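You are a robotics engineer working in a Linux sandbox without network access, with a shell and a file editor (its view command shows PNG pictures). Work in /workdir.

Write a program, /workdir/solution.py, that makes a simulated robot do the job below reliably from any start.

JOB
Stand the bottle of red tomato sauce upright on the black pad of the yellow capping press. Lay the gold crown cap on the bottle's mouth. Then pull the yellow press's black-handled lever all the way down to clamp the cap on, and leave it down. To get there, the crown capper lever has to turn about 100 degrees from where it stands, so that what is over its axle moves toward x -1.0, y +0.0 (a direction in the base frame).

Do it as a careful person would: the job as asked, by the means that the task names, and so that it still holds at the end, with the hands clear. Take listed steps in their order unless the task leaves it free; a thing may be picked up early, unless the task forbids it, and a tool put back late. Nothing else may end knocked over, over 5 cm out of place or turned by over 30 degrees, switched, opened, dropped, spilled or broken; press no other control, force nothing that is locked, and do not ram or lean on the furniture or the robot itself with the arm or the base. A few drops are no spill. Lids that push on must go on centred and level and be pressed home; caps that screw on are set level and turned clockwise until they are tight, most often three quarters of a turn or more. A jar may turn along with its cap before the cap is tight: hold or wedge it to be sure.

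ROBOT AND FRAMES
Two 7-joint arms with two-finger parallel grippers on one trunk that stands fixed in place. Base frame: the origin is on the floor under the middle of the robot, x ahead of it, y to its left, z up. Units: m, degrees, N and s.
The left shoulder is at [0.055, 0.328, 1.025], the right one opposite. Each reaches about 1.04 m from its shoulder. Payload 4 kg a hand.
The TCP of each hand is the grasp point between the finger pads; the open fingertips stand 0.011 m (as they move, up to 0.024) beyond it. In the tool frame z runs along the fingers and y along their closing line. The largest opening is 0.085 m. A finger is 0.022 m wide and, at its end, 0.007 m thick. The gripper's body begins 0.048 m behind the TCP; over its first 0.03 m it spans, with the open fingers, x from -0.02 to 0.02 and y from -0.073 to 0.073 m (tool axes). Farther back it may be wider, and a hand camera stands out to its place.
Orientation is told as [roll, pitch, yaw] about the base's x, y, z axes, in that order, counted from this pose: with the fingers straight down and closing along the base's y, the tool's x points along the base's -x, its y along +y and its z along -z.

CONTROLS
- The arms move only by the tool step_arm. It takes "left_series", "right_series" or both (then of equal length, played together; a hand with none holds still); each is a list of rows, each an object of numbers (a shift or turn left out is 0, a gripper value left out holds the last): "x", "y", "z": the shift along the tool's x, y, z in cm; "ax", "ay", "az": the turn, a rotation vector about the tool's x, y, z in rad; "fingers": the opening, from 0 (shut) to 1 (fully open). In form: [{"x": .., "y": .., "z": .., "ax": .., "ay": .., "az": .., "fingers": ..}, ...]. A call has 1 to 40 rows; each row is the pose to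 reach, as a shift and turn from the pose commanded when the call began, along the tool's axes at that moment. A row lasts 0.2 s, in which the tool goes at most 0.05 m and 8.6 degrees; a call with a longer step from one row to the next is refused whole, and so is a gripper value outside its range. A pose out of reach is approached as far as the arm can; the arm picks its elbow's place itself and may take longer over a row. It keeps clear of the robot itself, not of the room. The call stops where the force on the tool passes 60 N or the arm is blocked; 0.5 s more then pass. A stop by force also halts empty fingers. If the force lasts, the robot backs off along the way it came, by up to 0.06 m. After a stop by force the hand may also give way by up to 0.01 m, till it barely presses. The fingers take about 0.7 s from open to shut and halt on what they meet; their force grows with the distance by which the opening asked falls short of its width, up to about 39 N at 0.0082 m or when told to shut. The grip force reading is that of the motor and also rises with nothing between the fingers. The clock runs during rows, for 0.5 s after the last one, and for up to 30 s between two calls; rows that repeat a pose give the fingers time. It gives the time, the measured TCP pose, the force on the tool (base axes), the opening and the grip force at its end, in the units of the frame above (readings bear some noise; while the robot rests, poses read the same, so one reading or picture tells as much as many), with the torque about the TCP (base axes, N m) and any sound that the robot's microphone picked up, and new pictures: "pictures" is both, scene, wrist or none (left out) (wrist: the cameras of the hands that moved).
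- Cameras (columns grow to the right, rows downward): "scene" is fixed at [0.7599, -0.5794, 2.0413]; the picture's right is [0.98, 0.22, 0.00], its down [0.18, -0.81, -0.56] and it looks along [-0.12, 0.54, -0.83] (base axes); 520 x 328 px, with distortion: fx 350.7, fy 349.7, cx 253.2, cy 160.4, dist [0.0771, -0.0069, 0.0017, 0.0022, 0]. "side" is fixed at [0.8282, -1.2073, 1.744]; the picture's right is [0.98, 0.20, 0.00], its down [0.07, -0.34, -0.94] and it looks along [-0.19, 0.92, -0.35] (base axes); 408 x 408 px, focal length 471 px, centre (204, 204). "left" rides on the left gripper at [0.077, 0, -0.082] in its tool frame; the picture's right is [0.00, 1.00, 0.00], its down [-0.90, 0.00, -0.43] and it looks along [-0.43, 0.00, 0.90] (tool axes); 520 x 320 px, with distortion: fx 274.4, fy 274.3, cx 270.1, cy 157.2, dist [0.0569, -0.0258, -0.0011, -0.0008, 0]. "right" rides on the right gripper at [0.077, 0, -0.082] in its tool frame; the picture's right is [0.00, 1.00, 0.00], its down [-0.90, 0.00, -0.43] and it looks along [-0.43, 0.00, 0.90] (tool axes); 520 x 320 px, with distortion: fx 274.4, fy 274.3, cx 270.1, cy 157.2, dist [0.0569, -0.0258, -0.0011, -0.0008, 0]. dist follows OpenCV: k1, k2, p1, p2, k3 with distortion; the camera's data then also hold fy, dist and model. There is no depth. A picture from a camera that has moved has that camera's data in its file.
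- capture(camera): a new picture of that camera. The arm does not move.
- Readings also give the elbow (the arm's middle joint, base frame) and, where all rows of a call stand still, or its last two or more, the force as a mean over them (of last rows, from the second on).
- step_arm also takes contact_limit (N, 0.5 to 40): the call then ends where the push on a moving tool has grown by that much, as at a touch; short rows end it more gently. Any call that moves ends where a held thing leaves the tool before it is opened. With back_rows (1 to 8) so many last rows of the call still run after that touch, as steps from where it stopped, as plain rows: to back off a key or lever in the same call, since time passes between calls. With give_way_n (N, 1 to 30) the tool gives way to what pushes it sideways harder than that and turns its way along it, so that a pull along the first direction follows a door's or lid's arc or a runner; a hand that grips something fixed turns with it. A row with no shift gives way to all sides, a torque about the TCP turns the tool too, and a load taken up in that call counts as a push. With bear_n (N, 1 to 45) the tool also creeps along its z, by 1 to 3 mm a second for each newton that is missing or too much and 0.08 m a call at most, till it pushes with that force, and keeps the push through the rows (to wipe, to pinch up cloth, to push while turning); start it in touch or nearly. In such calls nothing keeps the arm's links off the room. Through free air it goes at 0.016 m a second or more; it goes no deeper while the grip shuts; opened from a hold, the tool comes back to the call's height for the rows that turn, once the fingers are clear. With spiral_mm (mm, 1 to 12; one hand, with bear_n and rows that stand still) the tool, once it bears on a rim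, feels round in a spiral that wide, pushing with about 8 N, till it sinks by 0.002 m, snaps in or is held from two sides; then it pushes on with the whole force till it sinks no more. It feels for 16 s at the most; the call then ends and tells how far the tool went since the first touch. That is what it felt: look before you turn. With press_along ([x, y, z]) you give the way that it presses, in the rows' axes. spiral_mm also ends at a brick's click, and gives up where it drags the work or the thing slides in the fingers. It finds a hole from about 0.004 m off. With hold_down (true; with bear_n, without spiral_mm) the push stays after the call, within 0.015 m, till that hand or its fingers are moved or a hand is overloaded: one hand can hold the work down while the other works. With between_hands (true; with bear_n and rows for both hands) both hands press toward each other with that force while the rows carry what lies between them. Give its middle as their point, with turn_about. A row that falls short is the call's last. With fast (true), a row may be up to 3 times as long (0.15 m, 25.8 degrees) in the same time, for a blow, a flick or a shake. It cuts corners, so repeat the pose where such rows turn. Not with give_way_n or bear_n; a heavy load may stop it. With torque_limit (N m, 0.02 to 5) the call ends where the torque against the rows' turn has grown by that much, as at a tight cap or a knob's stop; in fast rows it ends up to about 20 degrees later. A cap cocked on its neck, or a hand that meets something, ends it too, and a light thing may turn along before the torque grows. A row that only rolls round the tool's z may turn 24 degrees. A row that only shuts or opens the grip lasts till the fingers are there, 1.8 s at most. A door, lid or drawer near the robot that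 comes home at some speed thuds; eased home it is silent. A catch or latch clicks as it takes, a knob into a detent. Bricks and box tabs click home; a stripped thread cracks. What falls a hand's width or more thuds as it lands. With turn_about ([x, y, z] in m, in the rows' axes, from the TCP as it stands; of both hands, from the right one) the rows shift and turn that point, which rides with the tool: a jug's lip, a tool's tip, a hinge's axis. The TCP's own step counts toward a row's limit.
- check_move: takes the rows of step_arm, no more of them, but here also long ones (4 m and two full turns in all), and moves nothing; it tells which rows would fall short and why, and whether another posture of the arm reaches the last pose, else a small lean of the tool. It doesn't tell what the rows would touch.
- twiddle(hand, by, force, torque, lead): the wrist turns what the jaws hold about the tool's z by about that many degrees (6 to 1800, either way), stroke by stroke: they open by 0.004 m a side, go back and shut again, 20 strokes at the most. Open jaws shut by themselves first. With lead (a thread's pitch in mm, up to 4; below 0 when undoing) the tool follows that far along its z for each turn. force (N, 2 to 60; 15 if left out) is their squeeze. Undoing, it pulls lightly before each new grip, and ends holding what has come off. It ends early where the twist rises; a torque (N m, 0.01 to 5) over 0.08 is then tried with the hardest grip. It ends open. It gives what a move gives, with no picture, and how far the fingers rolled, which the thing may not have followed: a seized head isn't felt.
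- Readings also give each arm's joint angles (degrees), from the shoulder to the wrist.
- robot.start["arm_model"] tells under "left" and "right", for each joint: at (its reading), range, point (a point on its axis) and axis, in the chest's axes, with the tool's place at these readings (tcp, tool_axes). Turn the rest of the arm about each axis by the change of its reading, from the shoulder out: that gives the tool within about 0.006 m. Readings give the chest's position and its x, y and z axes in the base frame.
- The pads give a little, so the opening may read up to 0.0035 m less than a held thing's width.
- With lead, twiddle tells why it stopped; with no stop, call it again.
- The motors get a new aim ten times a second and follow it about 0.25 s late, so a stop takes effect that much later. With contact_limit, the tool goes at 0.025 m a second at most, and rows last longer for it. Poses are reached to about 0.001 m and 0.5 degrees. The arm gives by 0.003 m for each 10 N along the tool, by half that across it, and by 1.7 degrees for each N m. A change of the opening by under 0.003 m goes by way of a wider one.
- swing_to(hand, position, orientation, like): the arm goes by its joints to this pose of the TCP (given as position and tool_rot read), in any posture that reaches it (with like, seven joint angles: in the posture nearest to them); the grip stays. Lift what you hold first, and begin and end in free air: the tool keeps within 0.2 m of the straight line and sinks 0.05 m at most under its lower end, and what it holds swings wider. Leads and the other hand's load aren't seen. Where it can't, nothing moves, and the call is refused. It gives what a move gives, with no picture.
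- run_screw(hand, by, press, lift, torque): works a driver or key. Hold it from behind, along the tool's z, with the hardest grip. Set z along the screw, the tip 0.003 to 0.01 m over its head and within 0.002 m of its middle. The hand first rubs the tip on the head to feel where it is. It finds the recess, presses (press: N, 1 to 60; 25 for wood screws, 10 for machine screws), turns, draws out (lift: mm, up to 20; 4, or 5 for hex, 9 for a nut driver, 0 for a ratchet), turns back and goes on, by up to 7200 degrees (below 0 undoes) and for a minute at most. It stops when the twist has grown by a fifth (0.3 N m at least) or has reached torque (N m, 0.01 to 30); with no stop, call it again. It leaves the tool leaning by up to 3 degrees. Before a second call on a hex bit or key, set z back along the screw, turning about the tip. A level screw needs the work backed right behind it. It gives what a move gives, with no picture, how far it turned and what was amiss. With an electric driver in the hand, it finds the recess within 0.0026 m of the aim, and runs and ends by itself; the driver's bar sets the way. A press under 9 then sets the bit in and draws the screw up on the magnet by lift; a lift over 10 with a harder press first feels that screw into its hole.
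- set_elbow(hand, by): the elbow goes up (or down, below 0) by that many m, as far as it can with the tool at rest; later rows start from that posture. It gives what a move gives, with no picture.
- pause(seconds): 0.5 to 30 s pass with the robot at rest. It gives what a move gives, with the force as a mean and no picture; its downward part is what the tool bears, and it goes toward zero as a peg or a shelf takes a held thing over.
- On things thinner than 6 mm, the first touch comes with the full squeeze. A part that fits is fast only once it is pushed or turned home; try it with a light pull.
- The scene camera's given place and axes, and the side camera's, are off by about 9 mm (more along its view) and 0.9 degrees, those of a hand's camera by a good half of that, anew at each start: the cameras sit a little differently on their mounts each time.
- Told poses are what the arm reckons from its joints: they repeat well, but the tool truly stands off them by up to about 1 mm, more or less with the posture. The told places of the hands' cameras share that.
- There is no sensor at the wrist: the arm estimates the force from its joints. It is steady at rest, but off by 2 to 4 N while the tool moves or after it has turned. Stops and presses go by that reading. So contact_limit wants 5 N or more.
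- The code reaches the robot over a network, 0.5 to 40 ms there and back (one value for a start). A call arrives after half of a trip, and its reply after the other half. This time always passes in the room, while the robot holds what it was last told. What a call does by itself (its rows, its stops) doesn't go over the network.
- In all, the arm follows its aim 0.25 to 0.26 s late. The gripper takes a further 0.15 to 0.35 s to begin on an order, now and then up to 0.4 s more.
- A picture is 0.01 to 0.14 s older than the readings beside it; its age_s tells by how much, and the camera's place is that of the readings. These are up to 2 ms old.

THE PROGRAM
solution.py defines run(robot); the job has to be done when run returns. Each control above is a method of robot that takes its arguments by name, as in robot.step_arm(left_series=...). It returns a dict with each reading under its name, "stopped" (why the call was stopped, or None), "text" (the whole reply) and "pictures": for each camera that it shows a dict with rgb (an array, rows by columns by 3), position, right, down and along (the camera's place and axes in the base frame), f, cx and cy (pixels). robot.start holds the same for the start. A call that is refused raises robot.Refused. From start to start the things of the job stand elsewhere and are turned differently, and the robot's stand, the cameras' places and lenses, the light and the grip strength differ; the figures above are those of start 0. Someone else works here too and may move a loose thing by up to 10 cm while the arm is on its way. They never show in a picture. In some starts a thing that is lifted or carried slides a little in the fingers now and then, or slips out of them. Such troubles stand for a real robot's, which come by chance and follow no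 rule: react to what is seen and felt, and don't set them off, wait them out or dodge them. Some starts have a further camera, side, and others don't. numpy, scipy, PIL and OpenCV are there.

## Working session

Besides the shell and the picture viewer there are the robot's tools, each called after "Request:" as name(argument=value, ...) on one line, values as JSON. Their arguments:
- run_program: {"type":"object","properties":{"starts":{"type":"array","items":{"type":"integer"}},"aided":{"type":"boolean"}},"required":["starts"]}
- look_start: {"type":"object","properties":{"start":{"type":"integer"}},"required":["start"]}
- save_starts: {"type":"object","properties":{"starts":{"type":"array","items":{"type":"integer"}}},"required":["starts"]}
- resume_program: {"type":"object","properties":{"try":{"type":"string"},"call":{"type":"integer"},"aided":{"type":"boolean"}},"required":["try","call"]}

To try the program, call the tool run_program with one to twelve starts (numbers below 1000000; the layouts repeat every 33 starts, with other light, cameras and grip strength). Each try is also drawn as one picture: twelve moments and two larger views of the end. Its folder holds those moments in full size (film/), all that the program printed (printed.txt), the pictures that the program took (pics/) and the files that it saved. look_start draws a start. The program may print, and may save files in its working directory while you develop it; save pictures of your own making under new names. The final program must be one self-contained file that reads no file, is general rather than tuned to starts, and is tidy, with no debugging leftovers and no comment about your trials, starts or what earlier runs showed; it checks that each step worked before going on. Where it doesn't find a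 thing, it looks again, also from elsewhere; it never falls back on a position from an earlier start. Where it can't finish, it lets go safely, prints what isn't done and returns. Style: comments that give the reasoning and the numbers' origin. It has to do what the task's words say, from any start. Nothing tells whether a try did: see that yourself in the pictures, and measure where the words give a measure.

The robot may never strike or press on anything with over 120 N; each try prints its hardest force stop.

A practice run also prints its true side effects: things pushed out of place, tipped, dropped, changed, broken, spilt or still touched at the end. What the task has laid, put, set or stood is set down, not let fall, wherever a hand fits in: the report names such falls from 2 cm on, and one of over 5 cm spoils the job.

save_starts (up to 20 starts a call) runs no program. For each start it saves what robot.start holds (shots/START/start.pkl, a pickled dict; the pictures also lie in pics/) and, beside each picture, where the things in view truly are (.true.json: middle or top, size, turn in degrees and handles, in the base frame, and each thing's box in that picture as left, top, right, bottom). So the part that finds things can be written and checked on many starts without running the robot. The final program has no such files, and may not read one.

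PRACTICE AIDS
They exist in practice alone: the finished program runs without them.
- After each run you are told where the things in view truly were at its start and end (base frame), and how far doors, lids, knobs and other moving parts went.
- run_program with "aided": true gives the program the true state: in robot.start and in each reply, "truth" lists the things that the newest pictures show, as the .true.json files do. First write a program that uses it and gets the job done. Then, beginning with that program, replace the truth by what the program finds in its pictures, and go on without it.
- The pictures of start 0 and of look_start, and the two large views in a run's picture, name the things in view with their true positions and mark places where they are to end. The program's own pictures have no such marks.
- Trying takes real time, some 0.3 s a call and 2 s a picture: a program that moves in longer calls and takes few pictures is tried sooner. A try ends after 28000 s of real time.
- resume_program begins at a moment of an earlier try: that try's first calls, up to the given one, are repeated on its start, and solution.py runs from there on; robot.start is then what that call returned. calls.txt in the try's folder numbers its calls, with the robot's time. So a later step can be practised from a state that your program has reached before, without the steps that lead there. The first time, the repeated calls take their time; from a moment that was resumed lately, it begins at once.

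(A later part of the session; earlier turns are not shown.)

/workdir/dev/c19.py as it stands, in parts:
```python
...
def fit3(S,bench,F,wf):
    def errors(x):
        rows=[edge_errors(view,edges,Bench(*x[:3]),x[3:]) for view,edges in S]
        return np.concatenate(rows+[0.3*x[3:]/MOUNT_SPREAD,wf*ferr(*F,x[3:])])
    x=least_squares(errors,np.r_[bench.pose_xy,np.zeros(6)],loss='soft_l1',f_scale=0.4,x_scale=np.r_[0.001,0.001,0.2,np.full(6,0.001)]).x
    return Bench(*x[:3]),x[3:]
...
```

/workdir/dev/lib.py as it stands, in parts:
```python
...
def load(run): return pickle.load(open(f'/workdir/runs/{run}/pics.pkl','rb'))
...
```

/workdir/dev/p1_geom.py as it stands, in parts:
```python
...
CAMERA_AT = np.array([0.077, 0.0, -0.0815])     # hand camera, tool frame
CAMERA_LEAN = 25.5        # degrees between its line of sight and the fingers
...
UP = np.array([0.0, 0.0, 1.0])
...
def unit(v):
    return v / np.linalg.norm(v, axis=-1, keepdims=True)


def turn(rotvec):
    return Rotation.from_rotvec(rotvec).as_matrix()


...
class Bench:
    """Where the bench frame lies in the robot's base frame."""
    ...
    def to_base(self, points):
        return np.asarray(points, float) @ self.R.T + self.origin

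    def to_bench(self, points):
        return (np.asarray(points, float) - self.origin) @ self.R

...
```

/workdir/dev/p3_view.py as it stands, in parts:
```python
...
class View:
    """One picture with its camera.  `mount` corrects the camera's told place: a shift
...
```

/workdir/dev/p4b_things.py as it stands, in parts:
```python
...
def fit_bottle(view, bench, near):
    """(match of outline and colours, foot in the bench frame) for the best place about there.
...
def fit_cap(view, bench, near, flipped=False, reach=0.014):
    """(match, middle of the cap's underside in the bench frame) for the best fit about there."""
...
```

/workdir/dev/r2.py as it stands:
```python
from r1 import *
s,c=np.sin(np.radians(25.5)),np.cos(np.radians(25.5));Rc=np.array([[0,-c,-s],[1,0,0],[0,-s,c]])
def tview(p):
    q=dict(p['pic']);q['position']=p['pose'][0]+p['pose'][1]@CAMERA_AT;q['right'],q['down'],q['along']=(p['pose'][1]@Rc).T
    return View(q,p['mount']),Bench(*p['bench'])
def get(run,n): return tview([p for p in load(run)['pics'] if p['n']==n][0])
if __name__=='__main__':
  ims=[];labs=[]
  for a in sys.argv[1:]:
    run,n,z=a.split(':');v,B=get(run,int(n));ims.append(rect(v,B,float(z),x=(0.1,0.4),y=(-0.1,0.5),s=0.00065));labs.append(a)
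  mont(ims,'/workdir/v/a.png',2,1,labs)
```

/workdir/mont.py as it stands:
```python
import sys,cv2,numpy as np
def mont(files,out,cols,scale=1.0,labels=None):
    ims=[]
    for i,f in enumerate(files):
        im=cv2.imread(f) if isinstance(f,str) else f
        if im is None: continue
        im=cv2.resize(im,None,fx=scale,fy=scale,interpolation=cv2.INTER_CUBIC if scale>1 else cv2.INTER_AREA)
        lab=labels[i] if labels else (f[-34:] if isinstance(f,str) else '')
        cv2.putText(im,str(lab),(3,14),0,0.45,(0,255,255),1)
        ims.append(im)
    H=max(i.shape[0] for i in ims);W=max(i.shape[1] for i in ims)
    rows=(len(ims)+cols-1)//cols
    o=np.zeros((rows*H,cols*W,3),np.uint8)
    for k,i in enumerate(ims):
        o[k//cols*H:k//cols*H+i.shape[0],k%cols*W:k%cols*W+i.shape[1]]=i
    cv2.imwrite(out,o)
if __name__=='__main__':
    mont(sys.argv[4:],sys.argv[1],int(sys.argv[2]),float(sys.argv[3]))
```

```bash
cd /workdir/dev; sed -n 290,561p p6_job.py; cat dev_log.py dev_run.py
```

```text
            if self.bottle is None:
                self.search_bottle()
            elif measured and np.linalg.norm(self.bottle - ON_PAD) < 0.0022 + 0.0003 * attempt:
                return
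            place, blocks = self.bottle, self.room(bottle=False)
            begun = self.begin_work(lambda bench: bottle_ways(bench, place), blocks, MAX_OPENING, 0.004)
            if begun:
                arm, _, stations = begun
                shift = self.approach(arm, stations[:3], place, self.measure_bottle, blocks)
                if shift is not None:
                    self.carry_bottle(arm, stations, shift)
            else:
                # In a tight place the way may hang on millimetres, which only a low view gives.
                view = not measured and self.look_at(place + 0.08 * UP, 0.27, slants=(76, 88))
                if not view:
                    raise GiveUp("no arm finds a clear way to the bottle")
                self.measure_bottle(view, place)
            measured = True
        raise GiveUp("the bottle won't stand on the middle of the pad")

    def carry_bottle(self, arm, stations, shift):
        """Grip the bottle, bring it over the pad and set it down; or set it down on the way
        if it can't be kept in the hand.  Then step back and measure where it stands."""
        lifted, gate, raised, over, down, _ = stations[3:]
        unloaded = arm.rest_force()[2]
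        arm.grip(0.0)
        slid = 0.0
        arrived = self.holds_bottle(arm)
        # The way is made in short legs.  The full bottle weighs about 7 N; if the hand doesn't
        # bear that after one, the bottle has slid down in the fingers: lift it anew from there.
        for p, R in through([(lifted[0] + shift - 0.001 * UP, lifted[1]), gate, raised, over], 0.03, 12.0):
            if not arrived:
                break
            arrived = arm.go((p + slid * UP, R), step=0.012, degrees=4.0) and self.holds_bottle(arm)
            if arrived and unloaded - arm.rest_force()[2] < 2.5:
                self.set_down(arm, p[2] - down[0][2] + slid + PAD_TOP + 0.005)
                ground = standing(self.under_hand(arm))[2]
                slid = max(arm.pose[0][2] - (down[0][2] - PAD_TOP + ground), 0.0)
                arrived = (self.holds_bottle(arm) and slid < 0.05
                           and arm.go((p + slid * UP, R), step=0.012))
        if self.holds_bottle(arm):
            self.set_down(arm, arm.pose[0][2] - down[0][2] + (0.004 if arrived else 0.015))
        arm.grip(MAX_OPENING)
        foot = standing(self.under_hand(arm))
        arm.go((arm.aim[0] - 0.12 * level(heading(arm.aim[1][:, 2])) + 0.02 * UP, arm.aim[1]), step=0.02)
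        self.measure_bottle(arm.look(), foot)

    def under_hand(self, arm):
        return self.bench.to_bench(arm.pose[0] + arm.pose[1] @ BOTTLE_GRIP)

    @staticmethod
    def holds_bottle(arm):
        return 0.052 < arm.width < 0.067

    @staticmethod
    def set_down(arm, most):
        """Lower what is held till it touches.  The force reading wanders while the arm
        moves, so a touch counts only if a second try ends at the same height."""
        lowest, last = arm.aim[0][2] - most, None
        for _ in range(5):
            if arm.shift((lowest - arm.aim[0][2]) * UP, step=0.004, contact_limit=6):
                return
            if last is not None and last - arm.pose[0][2] < 0.0015:
                return
            last = arm.pose[0][2]

    # ---- step 2: the cap
    def mouth(self):
        """Where the cap belongs.  The bottle was put on the pad's middle about as exactly as
        it was measured there, so the best guess lies halfway; that also suits the bell."""
        return (self.bottle + ON_PAD) / 2 + BOTTLE_H * UP

    def cap_room(self):
        """The cap may touch the mouth, so the bottle counts a little lower than it is."""
        return self.room(bottle=False) + bottle_blocks(self.bottle - 0.008 * UP)

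    def lay_cap(self):
        """Till the cap is seen on the mouth (True), or the bottle is no longer on the pad."""
        for attempt in range(12):
            if self.bottle is None:
                return False
            if self.cap is None:
                self.search_cap()
            place, mouth, blocks = self.cap, self.mouth(), self.cap_room()
            # The bell centres a cap from 0.005 m off and jams on one 0.008 m off.
            if np.linalg.norm(place - mouth) < min(0.0042 + 0.0003 * attempt, 0.006) and not self.flipped:
                return True
            turning = self.flipped
            begun = self.begin_work(lambda bench: cap_turning_ways(bench, place) if turning
                                    else cap_ways(bench, place, mouth), blocks, CAP_OPENING, 0.002)
            if not begun:
                self.slide_cap()
                continue
            arm, _, stations = begun
            shift = self.approach(arm, stations[:3], place, self.watch_cap, blocks)
            if shift is None or self.flipped != turning:
                if shift is not None:
                    arm.go(stations[1], stations[0])
                continue
            arm.grip(0.0)
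            if self.carry_cap(arm, [(stations[3][0] + shift, stations[3][1])] + stations[4:-2]):
                if turning:
                    self.turn_cap_over(arm, *stations[-2:])
                else:
                    self.put_cap_on(arm, stations, shift)
        raise GiveUp("the cap won't lie on the middle of the bottle's mouth")

    def watch_cap(self, view, near):
        """As measure_cap, but a cap that is hidden behind a base plate stays as it was seen."""
        if shows_cap(self.bench.to_bench(view.position), near):
            return self.measure_cap(view, near)
        return near

    def carry_cap(self, arm, stations):
        """False, with the open hand lifted off, if the cap is missed or lost on the way."""
        for pose in [arm.aim] + stations:
            if not ((pose is arm.aim or arm.go(pose, step=0.02, degrees=4.0)) and self.holds_cap(arm)):
                self.cap, self.lost_at = None, standing(self.bench.to_bench(arm.pose[0] + arm.pose[1] @ CAP_GRIP))
                if self.holds_cap(arm):
                    self.set_down(arm, arm.pose[0][2] - BENCH_Z)
                arm.grip(CAP_OPENING)
                arm.shift(0.02 * UP)
                return False
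        return True

    @staticmethod
    def holds_cap(arm):
        return 0.024 < arm.width < 0.036

    def put_cap_on(self, arm, stations, shift):
        """Rise beside the bottle and lay the cap on.  A low look on the way up shows whether
        the bottle still stands where it was put; if not, the cap goes back to its place."""
        beside, risen, over = stations[-3:]
        if not self.carry_cap(arm, [(beside[0] + 0.06 * UP, beside[1])]):
            return
        stood = self.bottle
        seen = self.measure_bottle(arm.look(), stood)
        if seen is None or np.linalg.norm(seen - stood) > 0.005:
            back = stations[5:3:-1] + [(p + shift, R) for p, R in stations[3:1:-1]]
            if self.carry_cap(arm, back):
                arm.grip(CAP_OPENING)
                arm.go(stations[1], stations[0])
            self.bottle, self.lost_at = None, stood
            return
        self.bottle = stood
        if not self.carry_cap(arm, [risen, over]):
            return
        arm.shift(-0.0077 * UP, step=0.002)
        arm.grip(CAP_OPENING)
        # Back out just over the cap; from 0.04 m farther off it shows clear of the fingers.
        arm.go(over, (over[0] + 0.04 * unit(risen[0] - over[0]), over[1]), step=0.008)
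        self.measure_cap(arm.look(), self.mouth())
        arm.go(risen, step=0.02)

    def turn_cap_over(self, arm, lowered, away):
        if self.carry_cap(arm, [lowered]):
            arm.grip(CAP_OPENING)
            arm.go(away)
            self.cap, self.lost_at = None, standing(self.bench.to_bench(lowered[0]))

    def slide_cap(self):
        def ways(bench):       # the fingers open for the look
            return [way for way in cap_sliding_ways(bench, place, blocks)
                    if self.arms[0].hand_gap(way[1][:1], blocks, CAP_OPENING) > 0.002]

        place, blocks = self.cap, self.room()
        begun = place[2] <= PAD_TOP and self.begin_work(ways, blocks, 0.0, 0.001)
        if not begun:
            raise GiveUp("no arm finds a clear way for the cap")
        arm, _, (look, on, end, away) = begun
        arm.grip(CAP_OPENING)
        seen = self.watch_cap(arm.look(), place)
        arm.grip(0.0)
        if seen is None or np.linalg.norm(seen - place) > 0.006:
            return
        arm.go((on[0] + self.bench.R @ (seen - place), on[1]), step=0.012)
        # Under 8 N the rubber holds the cap better than the wood does.
        arm.play([arm.aim] * 5 + through([arm.aim, end], 0.006, 4.0), bear_n=8,
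                 press_along=(-UP @ on[1]).tolist())
        arm.aim = arm.pose
        arm.go(away, opening=0.0)
        self.cap, self.lost_at = None, standing(self.bench.to_bench(end[0] + end[1] @ shut_corner(0)))

    # ---- step 3: the lever
    def pull_lever(self):
        """Bring the lever over by its handle, through the part of its way that takes no force."""
        choices = [(azimuth, tilts, side) for azimuth in (0, -60, -40, 40, 60, 80)
                   for tilts in ((80, 64), (90, 78), (100, 80), (90, 90), (110, 94)) for side in (1, -1)]
        for _ in range(4):
            begun = self.begin_work(
                lambda bench: [(0.3 * (choice[0] == 0), Pull(bench, *choice).stations(self.lever))
                               for choice in choices], self.room(lever=False), HANDLE_OPENING, 0.004)
            if not begun:
                raise GiveUp("no arm finds a clear way to the lever")
            arm, pull = begun[0], Pull(self.bench, *choices[begun[1]])
            held = arm.go(pull.pose(self.lever), step=0.02)
            # The handle twists between the pads as it comes over; a fresh grip halfway eases that.
            while held and self.lever < LEVER_PULLED:
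                arm.grip(0.0)
                angles = np.linspace(self.lever, min(self.lever + 45, LEVER_PULLED), 19)
                held = abs(arm.width - 2 * HANDLE_R) < 0.008
                if held:
                    held = arm.play([pull.pose(angle) for angle in angles[1:]])
                    self.lever = min(angles, key=lambda angle: np.linalg.norm(pull.pose(angle)[0] - arm.aim[0]))
                arm.grip(0.045)
            arm.grip(HANDLE_OPENING)
            arm.go(pull.pose(self.lever, 0.08), step=0.02)
            if self.lever > LEVER_PULLED - 10:
                return
        raise GiveUp("the lever won't come over")

    def press_lever(self):
        """Press the lever down to its stop, which the hand feels."""
        choices = [(azimuth, tilt, roll) for azimuth in (0, -20, 20, -40, 40)
                   for tilt in (25, 40, 55) for roll in (0, 180)]
        for force in (32, 40):
            begun = self.begin_work(
                lambda bench: [(-abs(choice[0]) / 150, Push(bench, *choice).stations(self.lever))
                               for choice in choices], self.room(lever=False), 0.0, 0.004)
            if not begun:
                raise GiveUp("no arm finds a clear way to press the lever home")
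            arm, push = begun[0], Push(self.bench, *choices[begun[1]])
            arm.grip(0.0)
            arm.go(*[push.pose(angle) for angle in np.linspace(self.lever - 10, 95, 4)],
                   step=0.005, contact_limit=15)
            # The arm yields by up to 0.001 m a newton this way, so the aim runs on 0.06 m past
            # the stop.  It is one call, for the limit counts from the call's beginning.
            arm.play([push.pose(angle) for angle in np.linspace(push.angle(arm.aim), LEVER_DOWN + 14, 40)],
                     contact_limit=force)
            met, angle = arm.stopped, push.angle(arm.pose)
            if met:
                self.lever = min(angle, LEVER_DOWN)
            arm.go(*[push.pose(self.lever - back) for back in (7, 14)], step=0.015)
            if met and abs(angle - LEVER_DOWN) < 3:
                return
        raise GiveUp("the lever doesn't go all the way down")

    # ---- all of it
    def run(self):
        self.find_press()
        for _ in range(3):
            self.done = 0
            self.stand_bottle()
            self.done = 1
            if self.lay_cap():
                break
        else:
            raise GiveUp("the bottle doesn't stay on the pad")
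        self.done = 2
        self.pull_lever()
        self.press_lever()
        self.done = 3

    def let_go(self):
        """Set down whatever is still held, and take the arm out of the way."""
        arm = self.working
        if arm and arm.opening == 0 and arm.width > 0.01:
            if self.done < 2:
                self.set_down(arm, arm.pose[0][2] - BENCH_Z)
            arm.grip(MAX_OPENING)
            arm.shift(-0.08 * arm.aim[1][:, 2])
        self.park()


def run(robot):
    job = Job(robot)
    try:
        job.run()
    except (GiveUp, robot.Refused) as trouble:
        steps = ["stand the bottle on the pad", "lay the cap on its mouth", "pull the lever down"]
        print(f"Not done: {'; '.join(steps[job.done:])} ({trouble}).")
    job.let_go()

# ---- development logging
import pickle,time,traceback,sys
np.set_printoptions(precision=4,suppress=True,linewidth=170)
class Logged:
    def __init__(s,robot):
        s.r=robot;s.start=robot.start;s.Refused=robot.Refused;s.truth={t['name']:t for t in robot.start.get('truth',[])};s.pics=[];s.job=None;s.t=0;s.n=0;s.fresh={}
    def __getattr__(s,name):
        f=getattr(s.r,name)
        def g(**k):
            st=[fr.name for fr in traceback.extract_stack()[:-1]];tag='/'.join(n for n in st if n not in('run','_run_module_as_main','_run_code','w','rf','gr','<module>','main','play','go','g','<lambda>','<genexpr>'))
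            s.n+=1
            try: r=f(**k)
            except s.Refused as e:
                print('   REFUSED',name,tag,str(e)[:200]);raise
            s.t=r.get('time_s',s.t)
            if r.get('stopped'): (det if 'as much as was asked' in r['stopped'] else lambda *a:(print(*a),det(*a)))('   STOP #%d t=%.0f'%(s.n,s.t),tag,r['stopped'][:110],[r[a+'_contact_force'] for a in('left','right') if a+'_series' in k])
            snd=[l for l in r.get('text','').split('\n') if 'sound' in l.lower() or 'heard' in l.lower()]
            if snd: det('   SOUND #%d'%s.n,tag,snd)
            if name=='capture':
                s.fresh={t['name']:t for t in r.get('truth',[])};s.truth.update(s.fresh)
                arm=[a for a in s.job.arms if a.name==k['camera']]
                s.pics.append(dict(tag=tag,n=s.n,cam=k['camera'],pic=r['pictures'][k['camera']],truth=dict(s.fresh),pose=arm[0].pose if arm else None,width=arm[0].width if arm else None,mount=arm[0].mount if arm else None,bench=tuple(s.job.bench.pose_xy) if s.job.bench else None))
            return r
        return g
    def dump(s):
        pickle.dump(dict(start=s.start,pics=s.pics),open('pics.pkl','wb'))

# ---- dev: vision-only run that logs errors against truth
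import io
DET=open('detail.txt','w')
def det(*a): print(*a,file=DET,flush=True)
def TBench():
    q=LOG.truth.get('capper bottle stand');return q and Bench(q['top'][0],q['top'][1],q['yaw']+90)
def terr(name,place,dz):
    t=LOG.fresh.get(name);B=TBench()
    if t is None or B is None: return 'notruth'
    p=B.to_bench(t['centre'])-dz*UP
    return ('true %s tilt %s'%((p*1e3).round(0),t.get('tilt')))+('' if place is None else ' err %s'%((place-p)*1e3).round(1))
def wrapm(cls,name,show):
    f=getattr(cls,name)
    def w(self,*a,**k):
        t=time.process_time();r=f(self,*a,**k)
        det('#%d t=%.0f %s %s (%.1fs)'%(LOG.n,LOG.t,name,show(self,r,*a),time.process_time()-t));return r
    setattr(cls,name,w)
def wrapf(name,show):
    f=globals()[name]
    def w(*a,**k):
        r=f(*a,**k);det('      ',name,show(r,*a));return r
    globals()[name]=w
wrapf('fit_bottle',lambda r,*a:'%.2f'%r[0]);wrapf('fit_cap',lambda r,*a:'%.2f %s %s'%(r[0],(r[1]*1e3).round(1),'F' if a[3] else ''));wrapf('spot_bottle',lambda r,*a:'%.2f %s'%(r[0],(r[1]*1e3).round(0)))
wrapf('cap_spots',lambda r,*a:' '.join('%.2f%s'%(m,(p[:2]*1e3).round(0)) for m,p in r));wrapf('press_edges',lambda r,*a:None if r is None else len(r))
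wrapm(Job,'measure_bottle',lambda s,r,*a:'%s %s'%(None if r is None else (r*1e3).round(1),terr('sauce bottle',r,0.11)))
wrapm(Job,'measure_cap',lambda s,r,*a:'%s %s %s'%(None if r is None else (r*1e3).round(1),'FLIP' if s.flipped else '',terr('crown cap',r,0.003)))
wrapm(Job,'search_bottle',lambda s,r:terr('sauce bottle',s.bottle,0.11))
_cal=Job.calibrate
def cal(s,a):
    n=len(a.sightings),LOG.n;r=_cal(s,a)
    if n[1]!=LOG.n: det('#%d t=%.0f calibrate %s %s %s n=%d wine %s'%(LOG.n,LOG.t,a.name,r,TBench() and ((s.bench.pose_xy-TBench().pose_xy)*(1e3,1e3,1)).round(1),len(a.sightings),(s.wine[0][[0,1,3,4]]*1e3).round()))
    return r
Job.calibrate=cal
wrapm(Job,'begin_work',lambda s,r,*a:r and (r[0].name,int(r[1])))
for n in('carry_bottle','slide_cap','turn_cap_over','put_cap_on','pull_lever','press_lever','rise','look_at'):
    if n!='rise': wrapm(Job,n,lambda s,r,*a:'')
wrapm(Job,'approach',lambda s,r,*a:None if r is None else (r*1e3).round(1))
wrapm(Job,'carry_cap',lambda s,r,*a:'%s w=%.4f'%(r,a[0].width))
_an=Push.angle
def an(s,pose):
    a=_an(s,pose)
    if a>96: det('   pressed to %.1f'%a)
    return a
Push.angle=an
_rf=Arm.rest_force
def rf(self):
    f=_rf(self);det('       force',f,self.width);return f
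Arm.rest_force=rf
_gr=Arm.grip
def gr(self,o):
    _gr(self,o)
    if o==0: det('       grip',self.width)
Arm.grip=gr
_run=run;_Job=Job
class Job(_Job):
    def __init__(s,r): LOG.job=s;super().__init__(r)
def run(robot):
    global LOG
    LOG=Logged(robot)
    try: _run(LOG);print('calls',LOG.n,'cpu %.0f'%time.process_time())
    except Exception: print(traceback.format_exc()[-700:])
    finally: LOG.dump()
```

```bash
cd /workdir/dev; cat lib.py c18.py; cat c15.py | head -40; ls -la fdata.pkl bdata.pkl; cat r1.py | head -30
```

```text
import sys,pickle,time,glob,os
for f in ('p0_head','p1_geom','p3_view','p4_fit','p4b_things'): exec(open('/workdir/dev/'+f+'.py').read())
sys.path.insert(0,'/workdir')
from mont import mont
np.set_printoptions(precision=2,suppress=True,linewidth=170)
def load(run): return pickle.load(open(f'/workdir/runs/{run}/pics.pkl','rb'))
def tbench(D):
    p=[t for t in D['start']['truth'] if t['name']=='capper bottle stand'][0];return np.array([p['top'][0],p['top'][1],p['yaw']+90])
def calib(D,cam,off=(0.02,-0.01,3),verbose=False):
    B=Bench(*(tbench(D)+off));S=[];m=None
    for p in D['pics']:
        if 'calibrate' in p['tag'] and p['cam']==cam:
            v=View(p['pic']);match,pose=polish_press(v,B.pose_xy);e=press_edges(v,Bench(*pose))
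            if e is not None: S.append((v,e));B,m=fit_press(S,B);err=0
            if verbose: print('  ',p['n'],'%.2f'%match,e is not None and len(e),(B.pose_xy-tbench(D))*(1e3,1e3,1),m[:3]*1e3,np.degrees(m[3:]),'%.2f'%err)
    return B,m
RUNS=['010_start1','010_start6','010_start22','010_start30','009_start25','009_start31']
from r2 import *
def toolview(pic,mount=None):
    q=dict(pic);q['position']=CAMERA_AT;q['right'],q['down'],q['along']=Rc.T;return View(q,mount)
if __name__=='__main__':
  ims=[];labs=[]
  for run in('020_start30','020_start26','019_start24'):
    D=load(run);P=[p for p in D['pics'] if 'calibrate' in p['tag']];P=[p for p in P if p['cam']==P[0]['cam']]
    m=[p for p in D['pics'] if p['cam']==P[0]['cam']][-1]['mount']
    print([p['width'] for p in P])
    for rgb in(P[0]['pic']['rgb'],np.median([p['pic']['rgb'] for p in P],0).astype(np.uint8)):
        v=toolview(P[0]['pic'],m);im=cv2.resize(rgb[150:,:,::-1],None,fx=3,fy=3,interpolation=cv2.INTER_CUBIC)
        w=P[0]['width']/2
        for s in(-1,1):
            for x in(-0.011,0.011):
                for u in v.project(lattice(x,s*w,np.linspace(-0.026,0.011,12))): cv2.circle(im,(int((u[0]+.5)*3),int((u[1]-150+.5)*3)),1,(0,255,0),-1)
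            for u in v.project(lattice(np.linspace(-0.011,0.011,6),s*w,0.011)): cv2.circle(im,(int((u[0]+.5)*3),int((u[1]-150+.5)*3)),1,(0,255,0),-1)
        ims.append(np.hstack([im[:,150:650],im[:,1000:1450]]));labs.append(run)
  mont(ims,'/workdir/v/a.png',2,1,labs)
from r2 import *
def data():
    out=[]
    for run in sorted(os.listdir('../runs')):
        if run[:3] not in('016','019','020'): continue
        D=load(run);TB=Bench(*tbench(D))
        for p in D['pics']:
            t=p['truth'].get('sauce bottle');tag=p['tag']
            kind='app' if 'stand_bottle/approach' in tag else 'post' if 'carry_bottle' in tag else 'chk' if ('put_cap_on' in tag and p['pose'][0][2]<1.0) else None
            if kind is None or t is None or p['pose'] is None: continue
            out.append((run,p['n'],kind,{k:p[k] for k in('pic','pose','mount','bench')},np.array(t['centre'])-0.11*UP))
    return out
if __name__=='__main__':
    X=data();pickle.dump(X,open('bdata.pkl','wb'));print(len(X))
    ims=[];labs=[]
    for run,n,kind,p,foot in X:
        if (run,n) in(('020_start30',43),('020_start30',45),('020_start30',78),('020_start28',53),('019_start23',54),('020_start58',-1),('019_start24',49)):
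            v,B=tview(p);sauce=np.vstack([ring(r,z) for r,z in SAUCE_PROFILE]);pts,nr=outline(v,foot+sauce,5.0);px=v.project(pts)
            im=cv2.resize(p['pic']['rgb'][...,::-1],None,fx=3,fy=3,interpolation=cv2.INTER_CUBIC)
            for u in px: cv2.circle(im,tuple(int(a) for a in (u+0.5)*3),1,(0,255,0),-1)
            c=int(np.clip(px[:,0].mean()*3,300,1260));ims.append(im[:,c-300:c+300].copy());labs.append('%s %d'%(run,n))
    mont(ims,'/workdir/v/a.png',3,1,labs)
-rw-r--r-- 1 agent agent  53503859 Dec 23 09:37 bdata.pkl
-rw-r--r-- 1 agent agent 113862483 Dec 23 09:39 fdata.pkl
from lib import *
# rectified top views of the corner behind the corker, at given heights
def rect(v,B,z,x=(0.0,0.4),y=(-0.12,0.42),s=0.0006):
    xs=np.arange(x[1],x[0],-s);ys=np.arange(y[1],y[0],-s)
    px=v.project(B.to_base(lattice(xs,ys,z))).reshape(len(xs),len(ys),2)
    im=(v.read(v.rgb,px)*v.shows(px)[...,None]).astype(np.uint8)[...,::-1].copy()
    for gx in np.arange(-0.5,0.6,0.05):
        i=int((x[1]-gx)/s)
        if not 0<=i<im.shape[0]: continue
        im[i,::4]=(255,255,0);cv2.putText(im,'%.2f'%gx,(2,i),0,0.4,(255,255,0))
    for gy in np.arange(-1,1,0.05):
        j=int((y[1]-gy)/s)
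        if not 0<=j<im.shape[1]: continue
        im[::4,j]=(255,255,0);cv2.putText(im,'%.2f'%gy,(j,im.shape[0]-3),0,0.4,(255,255,0))
    return im
if __name__=='__main__':
  ims=[];labs=[]
  for a in sys.argv[1:]:
    run,n,z=a.split(':');D=load(run);p=[p for p in D['pics'] if p['n']==int(n)][0]
    B,m=calib(D,p['cam']);ims.append(rect(View(p['pic'],m),B,float(z)));labs.append(a)
  mont(ims,'/workdir/v/a.png',2,1,labs)
```

```bash
cd /workdir/dev; cat r2.py | head -20; cat > c20.py <<'EOF'
from c19 import *
R=pickle.load(open('fdata.pkl','rb'))
def mk(d):
    v=View.__new__(View);v.__dict__.update(d);return v
def pview(p,m):
    pp,Rr=p['pose'];ahead=turn([0.0,-np.radians(CAMERA_LEAN),0.0])
    return View(dict(p['pic'],position=pp+Rr@CAMERA_AT,right=Rr[:,1],down=-Rr@ahead[:,0],along=Rr@ahead[:,2]),m)
out={}
for S,run,cam,Bp,m,(vf,E),m2,TB,pics in R:
    S=[(mk(d),e) for d,e in S];F=(mk(vf),E);TBn=Bench(*TB)
    fits={w:fit3(S,Bench(*Bp),F,w) for w in(0,1,3)}
    for p in pics:
        tag=p['tag'];t=p['truth'].get('sauce bottle');tc=p['truth'].get('crown cap')
        if p['pose'] is None: continue
        kind='app' if 'stand_bottle/approach' in tag else 'post' if 'carry_bottle' in tag else 'cap' if 'lay_cap/approach' in tag else 'on' if ('put_cap_on' in tag and p['pose'][0][2]>1.05) else None
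        if kind is None: continue
        for w,(B,mm) in fits.items():
            v=pview(p,mm)
            if kind in('app','post'):
                if t is None: continue
                true=TBn.to_bench(t['centre'])-0.11*UP;mt,f=fit_bottle(v,B,true)
                if mt<0.4: continue
            else:
                if tc is None: continue
                true=TBn.to_bench(tc['centre'])-0.003*UP;mt,f=fit_cap(v,B,true)
                if mt<0.45: continue
            d=B.to_base(f)-TBn.to_base(true);s=unit((TBn.to_base(true)-v.position)*(1,1,0))
            db=(f-true)@B.R.T
            out.setdefault((kind,w),[]).append((d@s,d@np.cross(UP,s),db@s,db@np.cross(UP,s),len(S)))
    print(run,cam[0],len(S),[((B.pose_xy-TB)*(1e3,1e3,1)).round(1).tolist() for B,_ in fits.values()],flush=True)
for k,v in sorted(out.items()):
    v=np.array(v)[:,:4]*1e3;print(k,len(v),'mean',v.mean(0),'sd',v.std(0),'max',np.abs(v).max(0))
EOF
time python3 c20.py
```

```text
from r1 import *
s,c=np.sin(np.radians(25.5)),np.cos(np.radians(25.5));Rc=np.array([[0,-c,-s],[1,0,0],[0,-s,c]])
def tview(p):
    q=dict(p['pic']);q['position']=p['pose'][0]+p['pose'][1]@CAMERA_AT;q['right'],q['down'],q['along']=(p['pose'][1]@Rc).T
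    return View(q,p['mount']),Bench(*p['bench'])
def get(run,n): return tview([p for p in load(run)['pics'] if p['n']==n][0])
if __name__=='__main__':
  ims=[];labs=[]
  for a in sys.argv[1:]:
    run,n,z=a.split(':');v,B=get(run,int(n));ims.append(rect(v,B,float(z),x=(0.1,0.4),y=(-0.1,0.5),s=0.00065));labs.append(a)
  mont(ims,'/workdir/v/a.png',2,1,labs)
016_start10 l 4 [[-0.2, 0.5, -0.1], [-0.1, 0.4, -0.1], [-0.0, 0.4, -0.1]]
016_start11 l 4 [[-1.8, 1.1, 0.1], [-1.9, 1.2, -0.1], [-1.8, 1.3, -0.0]]
016_start12 l 4 [[-0.3, 0.2, -0.3], [-0.4, 0.4, -0.4], [-0.3, 0.4, -0.3]]
016_start12 r 4 [[-2.9, -2.6, -0.5], [-2.8, -1.9, -0.7], [-2.5, -1.7, -0.7]]
016_start13 l 4 [[0.7, 1.2, 0.1], [0.6, 1.4, -0.1], [0.5, 1.4, -0.2]]
016_start13 r 4 [[3.6, 3.6, 0.1], [2.9, 2.7, 0.4], [2.0, 2.2, 0.5]]
016_start14 l 4 [[1.2, -1.9, 0.0], [1.1, -1.8, 0.2], [0.8, -1.5, 0.1]]
016_start14 r 4 [[1.3, -2.6, -0.3], [1.1, -2.8, -0.2], [1.0, -2.9, -0.3]]
016_start15 l 4 [[1.1, -0.1, -0.0], [0.9, 0.1, -0.2], [0.8, 0.2, -0.3]]
016_start15 r 4 [[-0.5, 0.2, -0.1], [-0.6, 0.2, -0.1], [-0.6, 0.2, -0.1]]
016_start17 l 4 [[-1.0, -0.6, -0.2], [-1.0, -0.5, -0.2], [-0.9, -0.5, -0.2]]
016_start18 r 4 [[0.4, -0.0, 0.1], [0.2, 0.0, -0.0], [0.0, 0.0, -0.1]]
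016_start19 l 4 [[-0.6, 2.8, -0.1], [-0.4, 1.8, -0.2], [0.1, 0.8, 0.1]]
016_start19 r 4 [[0.5, -0.5, -0.1], [0.4, -0.6, -0.1], [0.4, -0.6, -0.1]]
016_start20 l 4 [[-0.6, -0.4, -0.1], [-0.7, -0.3, -0.2], [-0.6, -0.2, -0.1]]
016_start9 l 4 [[-0.1, -0.2, -0.2], [-0.2, -0.2, -0.3], [-0.1, -0.2, -0.2]]
016_start9 r 4 [[0.1, 0.3, -0.1], [-0.1, 0.0, -0.0], [-0.0, -0.0, 0.0]]
019_start10 l 9 [[-0.4, 0.6, -0.1], [-0.4, 0.6, -0.1], [-0.4, 0.6, -0.1]]
019_start10 r 8 [[0.0, 0.5, -0.2], [0.0, 0.3, -0.1], [0.0, 0.0, -0.1]]
019_start16 r 8 [[-0.4, -0.1, -0.3], [-0.5, -0.1, -0.2], [-0.6, -0.1, -0.2]]
019_start21 l 4 [[0.6, 1.1, -0.3], [0.7, 0.9, -0.2], [0.7, 0.8, -0.1]]
019_start21 r 8 [[0.2, 0.4, -0.1], [0.1, 0.2, 0.0], [0.0, 0.1, 0.1]]
019_start22 l 8 [[0.0, -0.0, -0.2], [-0.1, -0.0, -0.2], [-0.0, -0.0, -0.2]]
019_start23 l 8 [[0.4, 0.1, -0.5], [0.4, -0.1, -0.4], [0.5, -0.4, -0.3]]
019_start24 r 8 [[0.3, 0.3, -0.1], [0.3, 0.2, -0.0], [0.4, 0.1, 0.1]]
019_start25 l 4 [[-2.3, 1.0, -0.2], [-2.3, 1.3, -0.4], [-2.3, 1.6, -0.5]]
019_start25 r 7 [[-0.2, 0.1, -0.2], [-0.3, 0.0, -0.2], [-0.4, -0.0, -0.1]]
019_start31 l 4 [[2.1, 0.2, -0.1], [2.1, -0.0, 0.0], [2.2, -0.0, 0.1]]
019_start31 r 8 [[0.7, 0.3, -0.1], [0.6, 0.1, -0.0], [0.6, 0.0, 0.1]]
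020_start26 l 4 [[-0.5, 3.5, -0.1], [-0.6, 3.4, -0.2], [-0.6, 3.4, -0.4]]
020_start26 r 8 [[0.6, -0.5, -0.2], [0.5, -0.6, -0.1], [0.3, -0.6, -0.1]]
020_start27 r 8 [[0.3, -0.3, -0.4], [0.1, -0.3, -0.3], [-0.0, -0.4, -0.1]]
020_start28 l 4 [[0.2, 0.1, -0.2], [0.2, 0.1, -0.2], [0.3, 0.2, -0.2]]
020_start28 r 8 [[0.6, 1.2, -0.3], [0.4, 1.1, -0.3], [0.3, 1.0, -0.2]]
020_start29 l 9 [[-0.5, 0.6, -0.0], [-0.5, 0.5, -0.0], [-0.5, 0.5, -0.1]]
020_start30 l 4 [[-0.6, 0.3, -0.2], [-0.6, 0.3, -0.2], [-0.6, 0.2, -0.1]]
020_start30 r 7 [[-0.9, -0.8, -0.8], [-1.0, -0.9, -0.7], [-0.9, -0.9, -0.6]]
020_start32 l 8 [[0.2, 0.9, -0.2], [0.2, 0.8, -0.2], [0.1, 0.8, -0.2]]
020_start58 l 4 [[-2.3, 2.0, -0.4], [-2.3, 2.0, -0.5], [-2.3, 2.0, -0.5]]
020_start58 r 8 [[-0.6, 0.6, -0.4], [-0.8, 0.5, -0.3], [-0.9, 0.5, -0.2]]
020_start64 l 4 [[-2.8, -2.0, -0.3], [-2.5, -1.6, -0.5], [-2.3, -1.6, -0.5]]
020_start64 r 8 [[1.8, 0.3, -0.1], [1.7, 0.2, 0.0], [1.6, 0.0, 0.2]]
('app', 0) 68 mean [ 1.07 -0.01  1.54  0.32] sd [2.64 1.22 2.72 1.23] max [10.99  2.83 11.73  4.15]
('app', 1) 68 mean [ 0.67 -0.01  1.1   0.48] sd [2.13 1.12 2.48 1.05] max [10.74  2.66 11.44  3.56]
('app', 3) 68 mean [ 0.29 -0.04  0.59  0.46] sd [2.02 1.13 2.38 0.98] max [11.63  2.83 12.28  3.  ]
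('cap', 0) 61 mean [0.15 0.14 0.02 0.1 ] sd [1.54 1.32 1.01 1.14] max [4.48 5.84 5.1  5.18]
('cap', 1) 61 mean [ 0.24  0.04  0.13 -0.03] sd [1.11 1.26 0.87 1.06] max [3.87 5.96 2.93 5.46]
('cap', 3) 61 mean [ 0.1   0.01  0.03 -0.06] sd [1.22 1.26 1.04 1.01] max [5.86 6.   4.12 5.48]
('on', 0) 46 mean [0.25 0.14 0.39 0.04] sd [2.19 0.93 1.59 0.75] max [5.91 2.65 5.29 2.15]
('on', 1) 46 mean [ 0.37  0.    0.57 -0.11] sd [1.6  0.82 1.44 0.64] max [5.51 1.98 5.35 1.29]
('on', 3) 46 mean [ 0.35 -0.    0.56 -0.1 ] sd [1.43 0.82 1.49 0.64] max [5.36 1.94 5.31 1.37]
('post', 0) 31 mean [1.59 0.18 1.41 0.11] sd [1.93 1.32 1.42 0.98] max [6.74 3.39 4.56 3.32]
('post', 1) 31 mean [0.91 0.14 0.8  0.18] sd [1.92 1.12 2.12 0.76] max [7.17 2.76 9.2  2.28]
('post', 3) 31 mean [0.91 0.16 0.82 0.26] sd [1.06 1.23 0.99 0.67] max [3.12 3.84 3.64 1.82]
real	0m19.524s
user	0m25.599s
sys	0m0.240s
```

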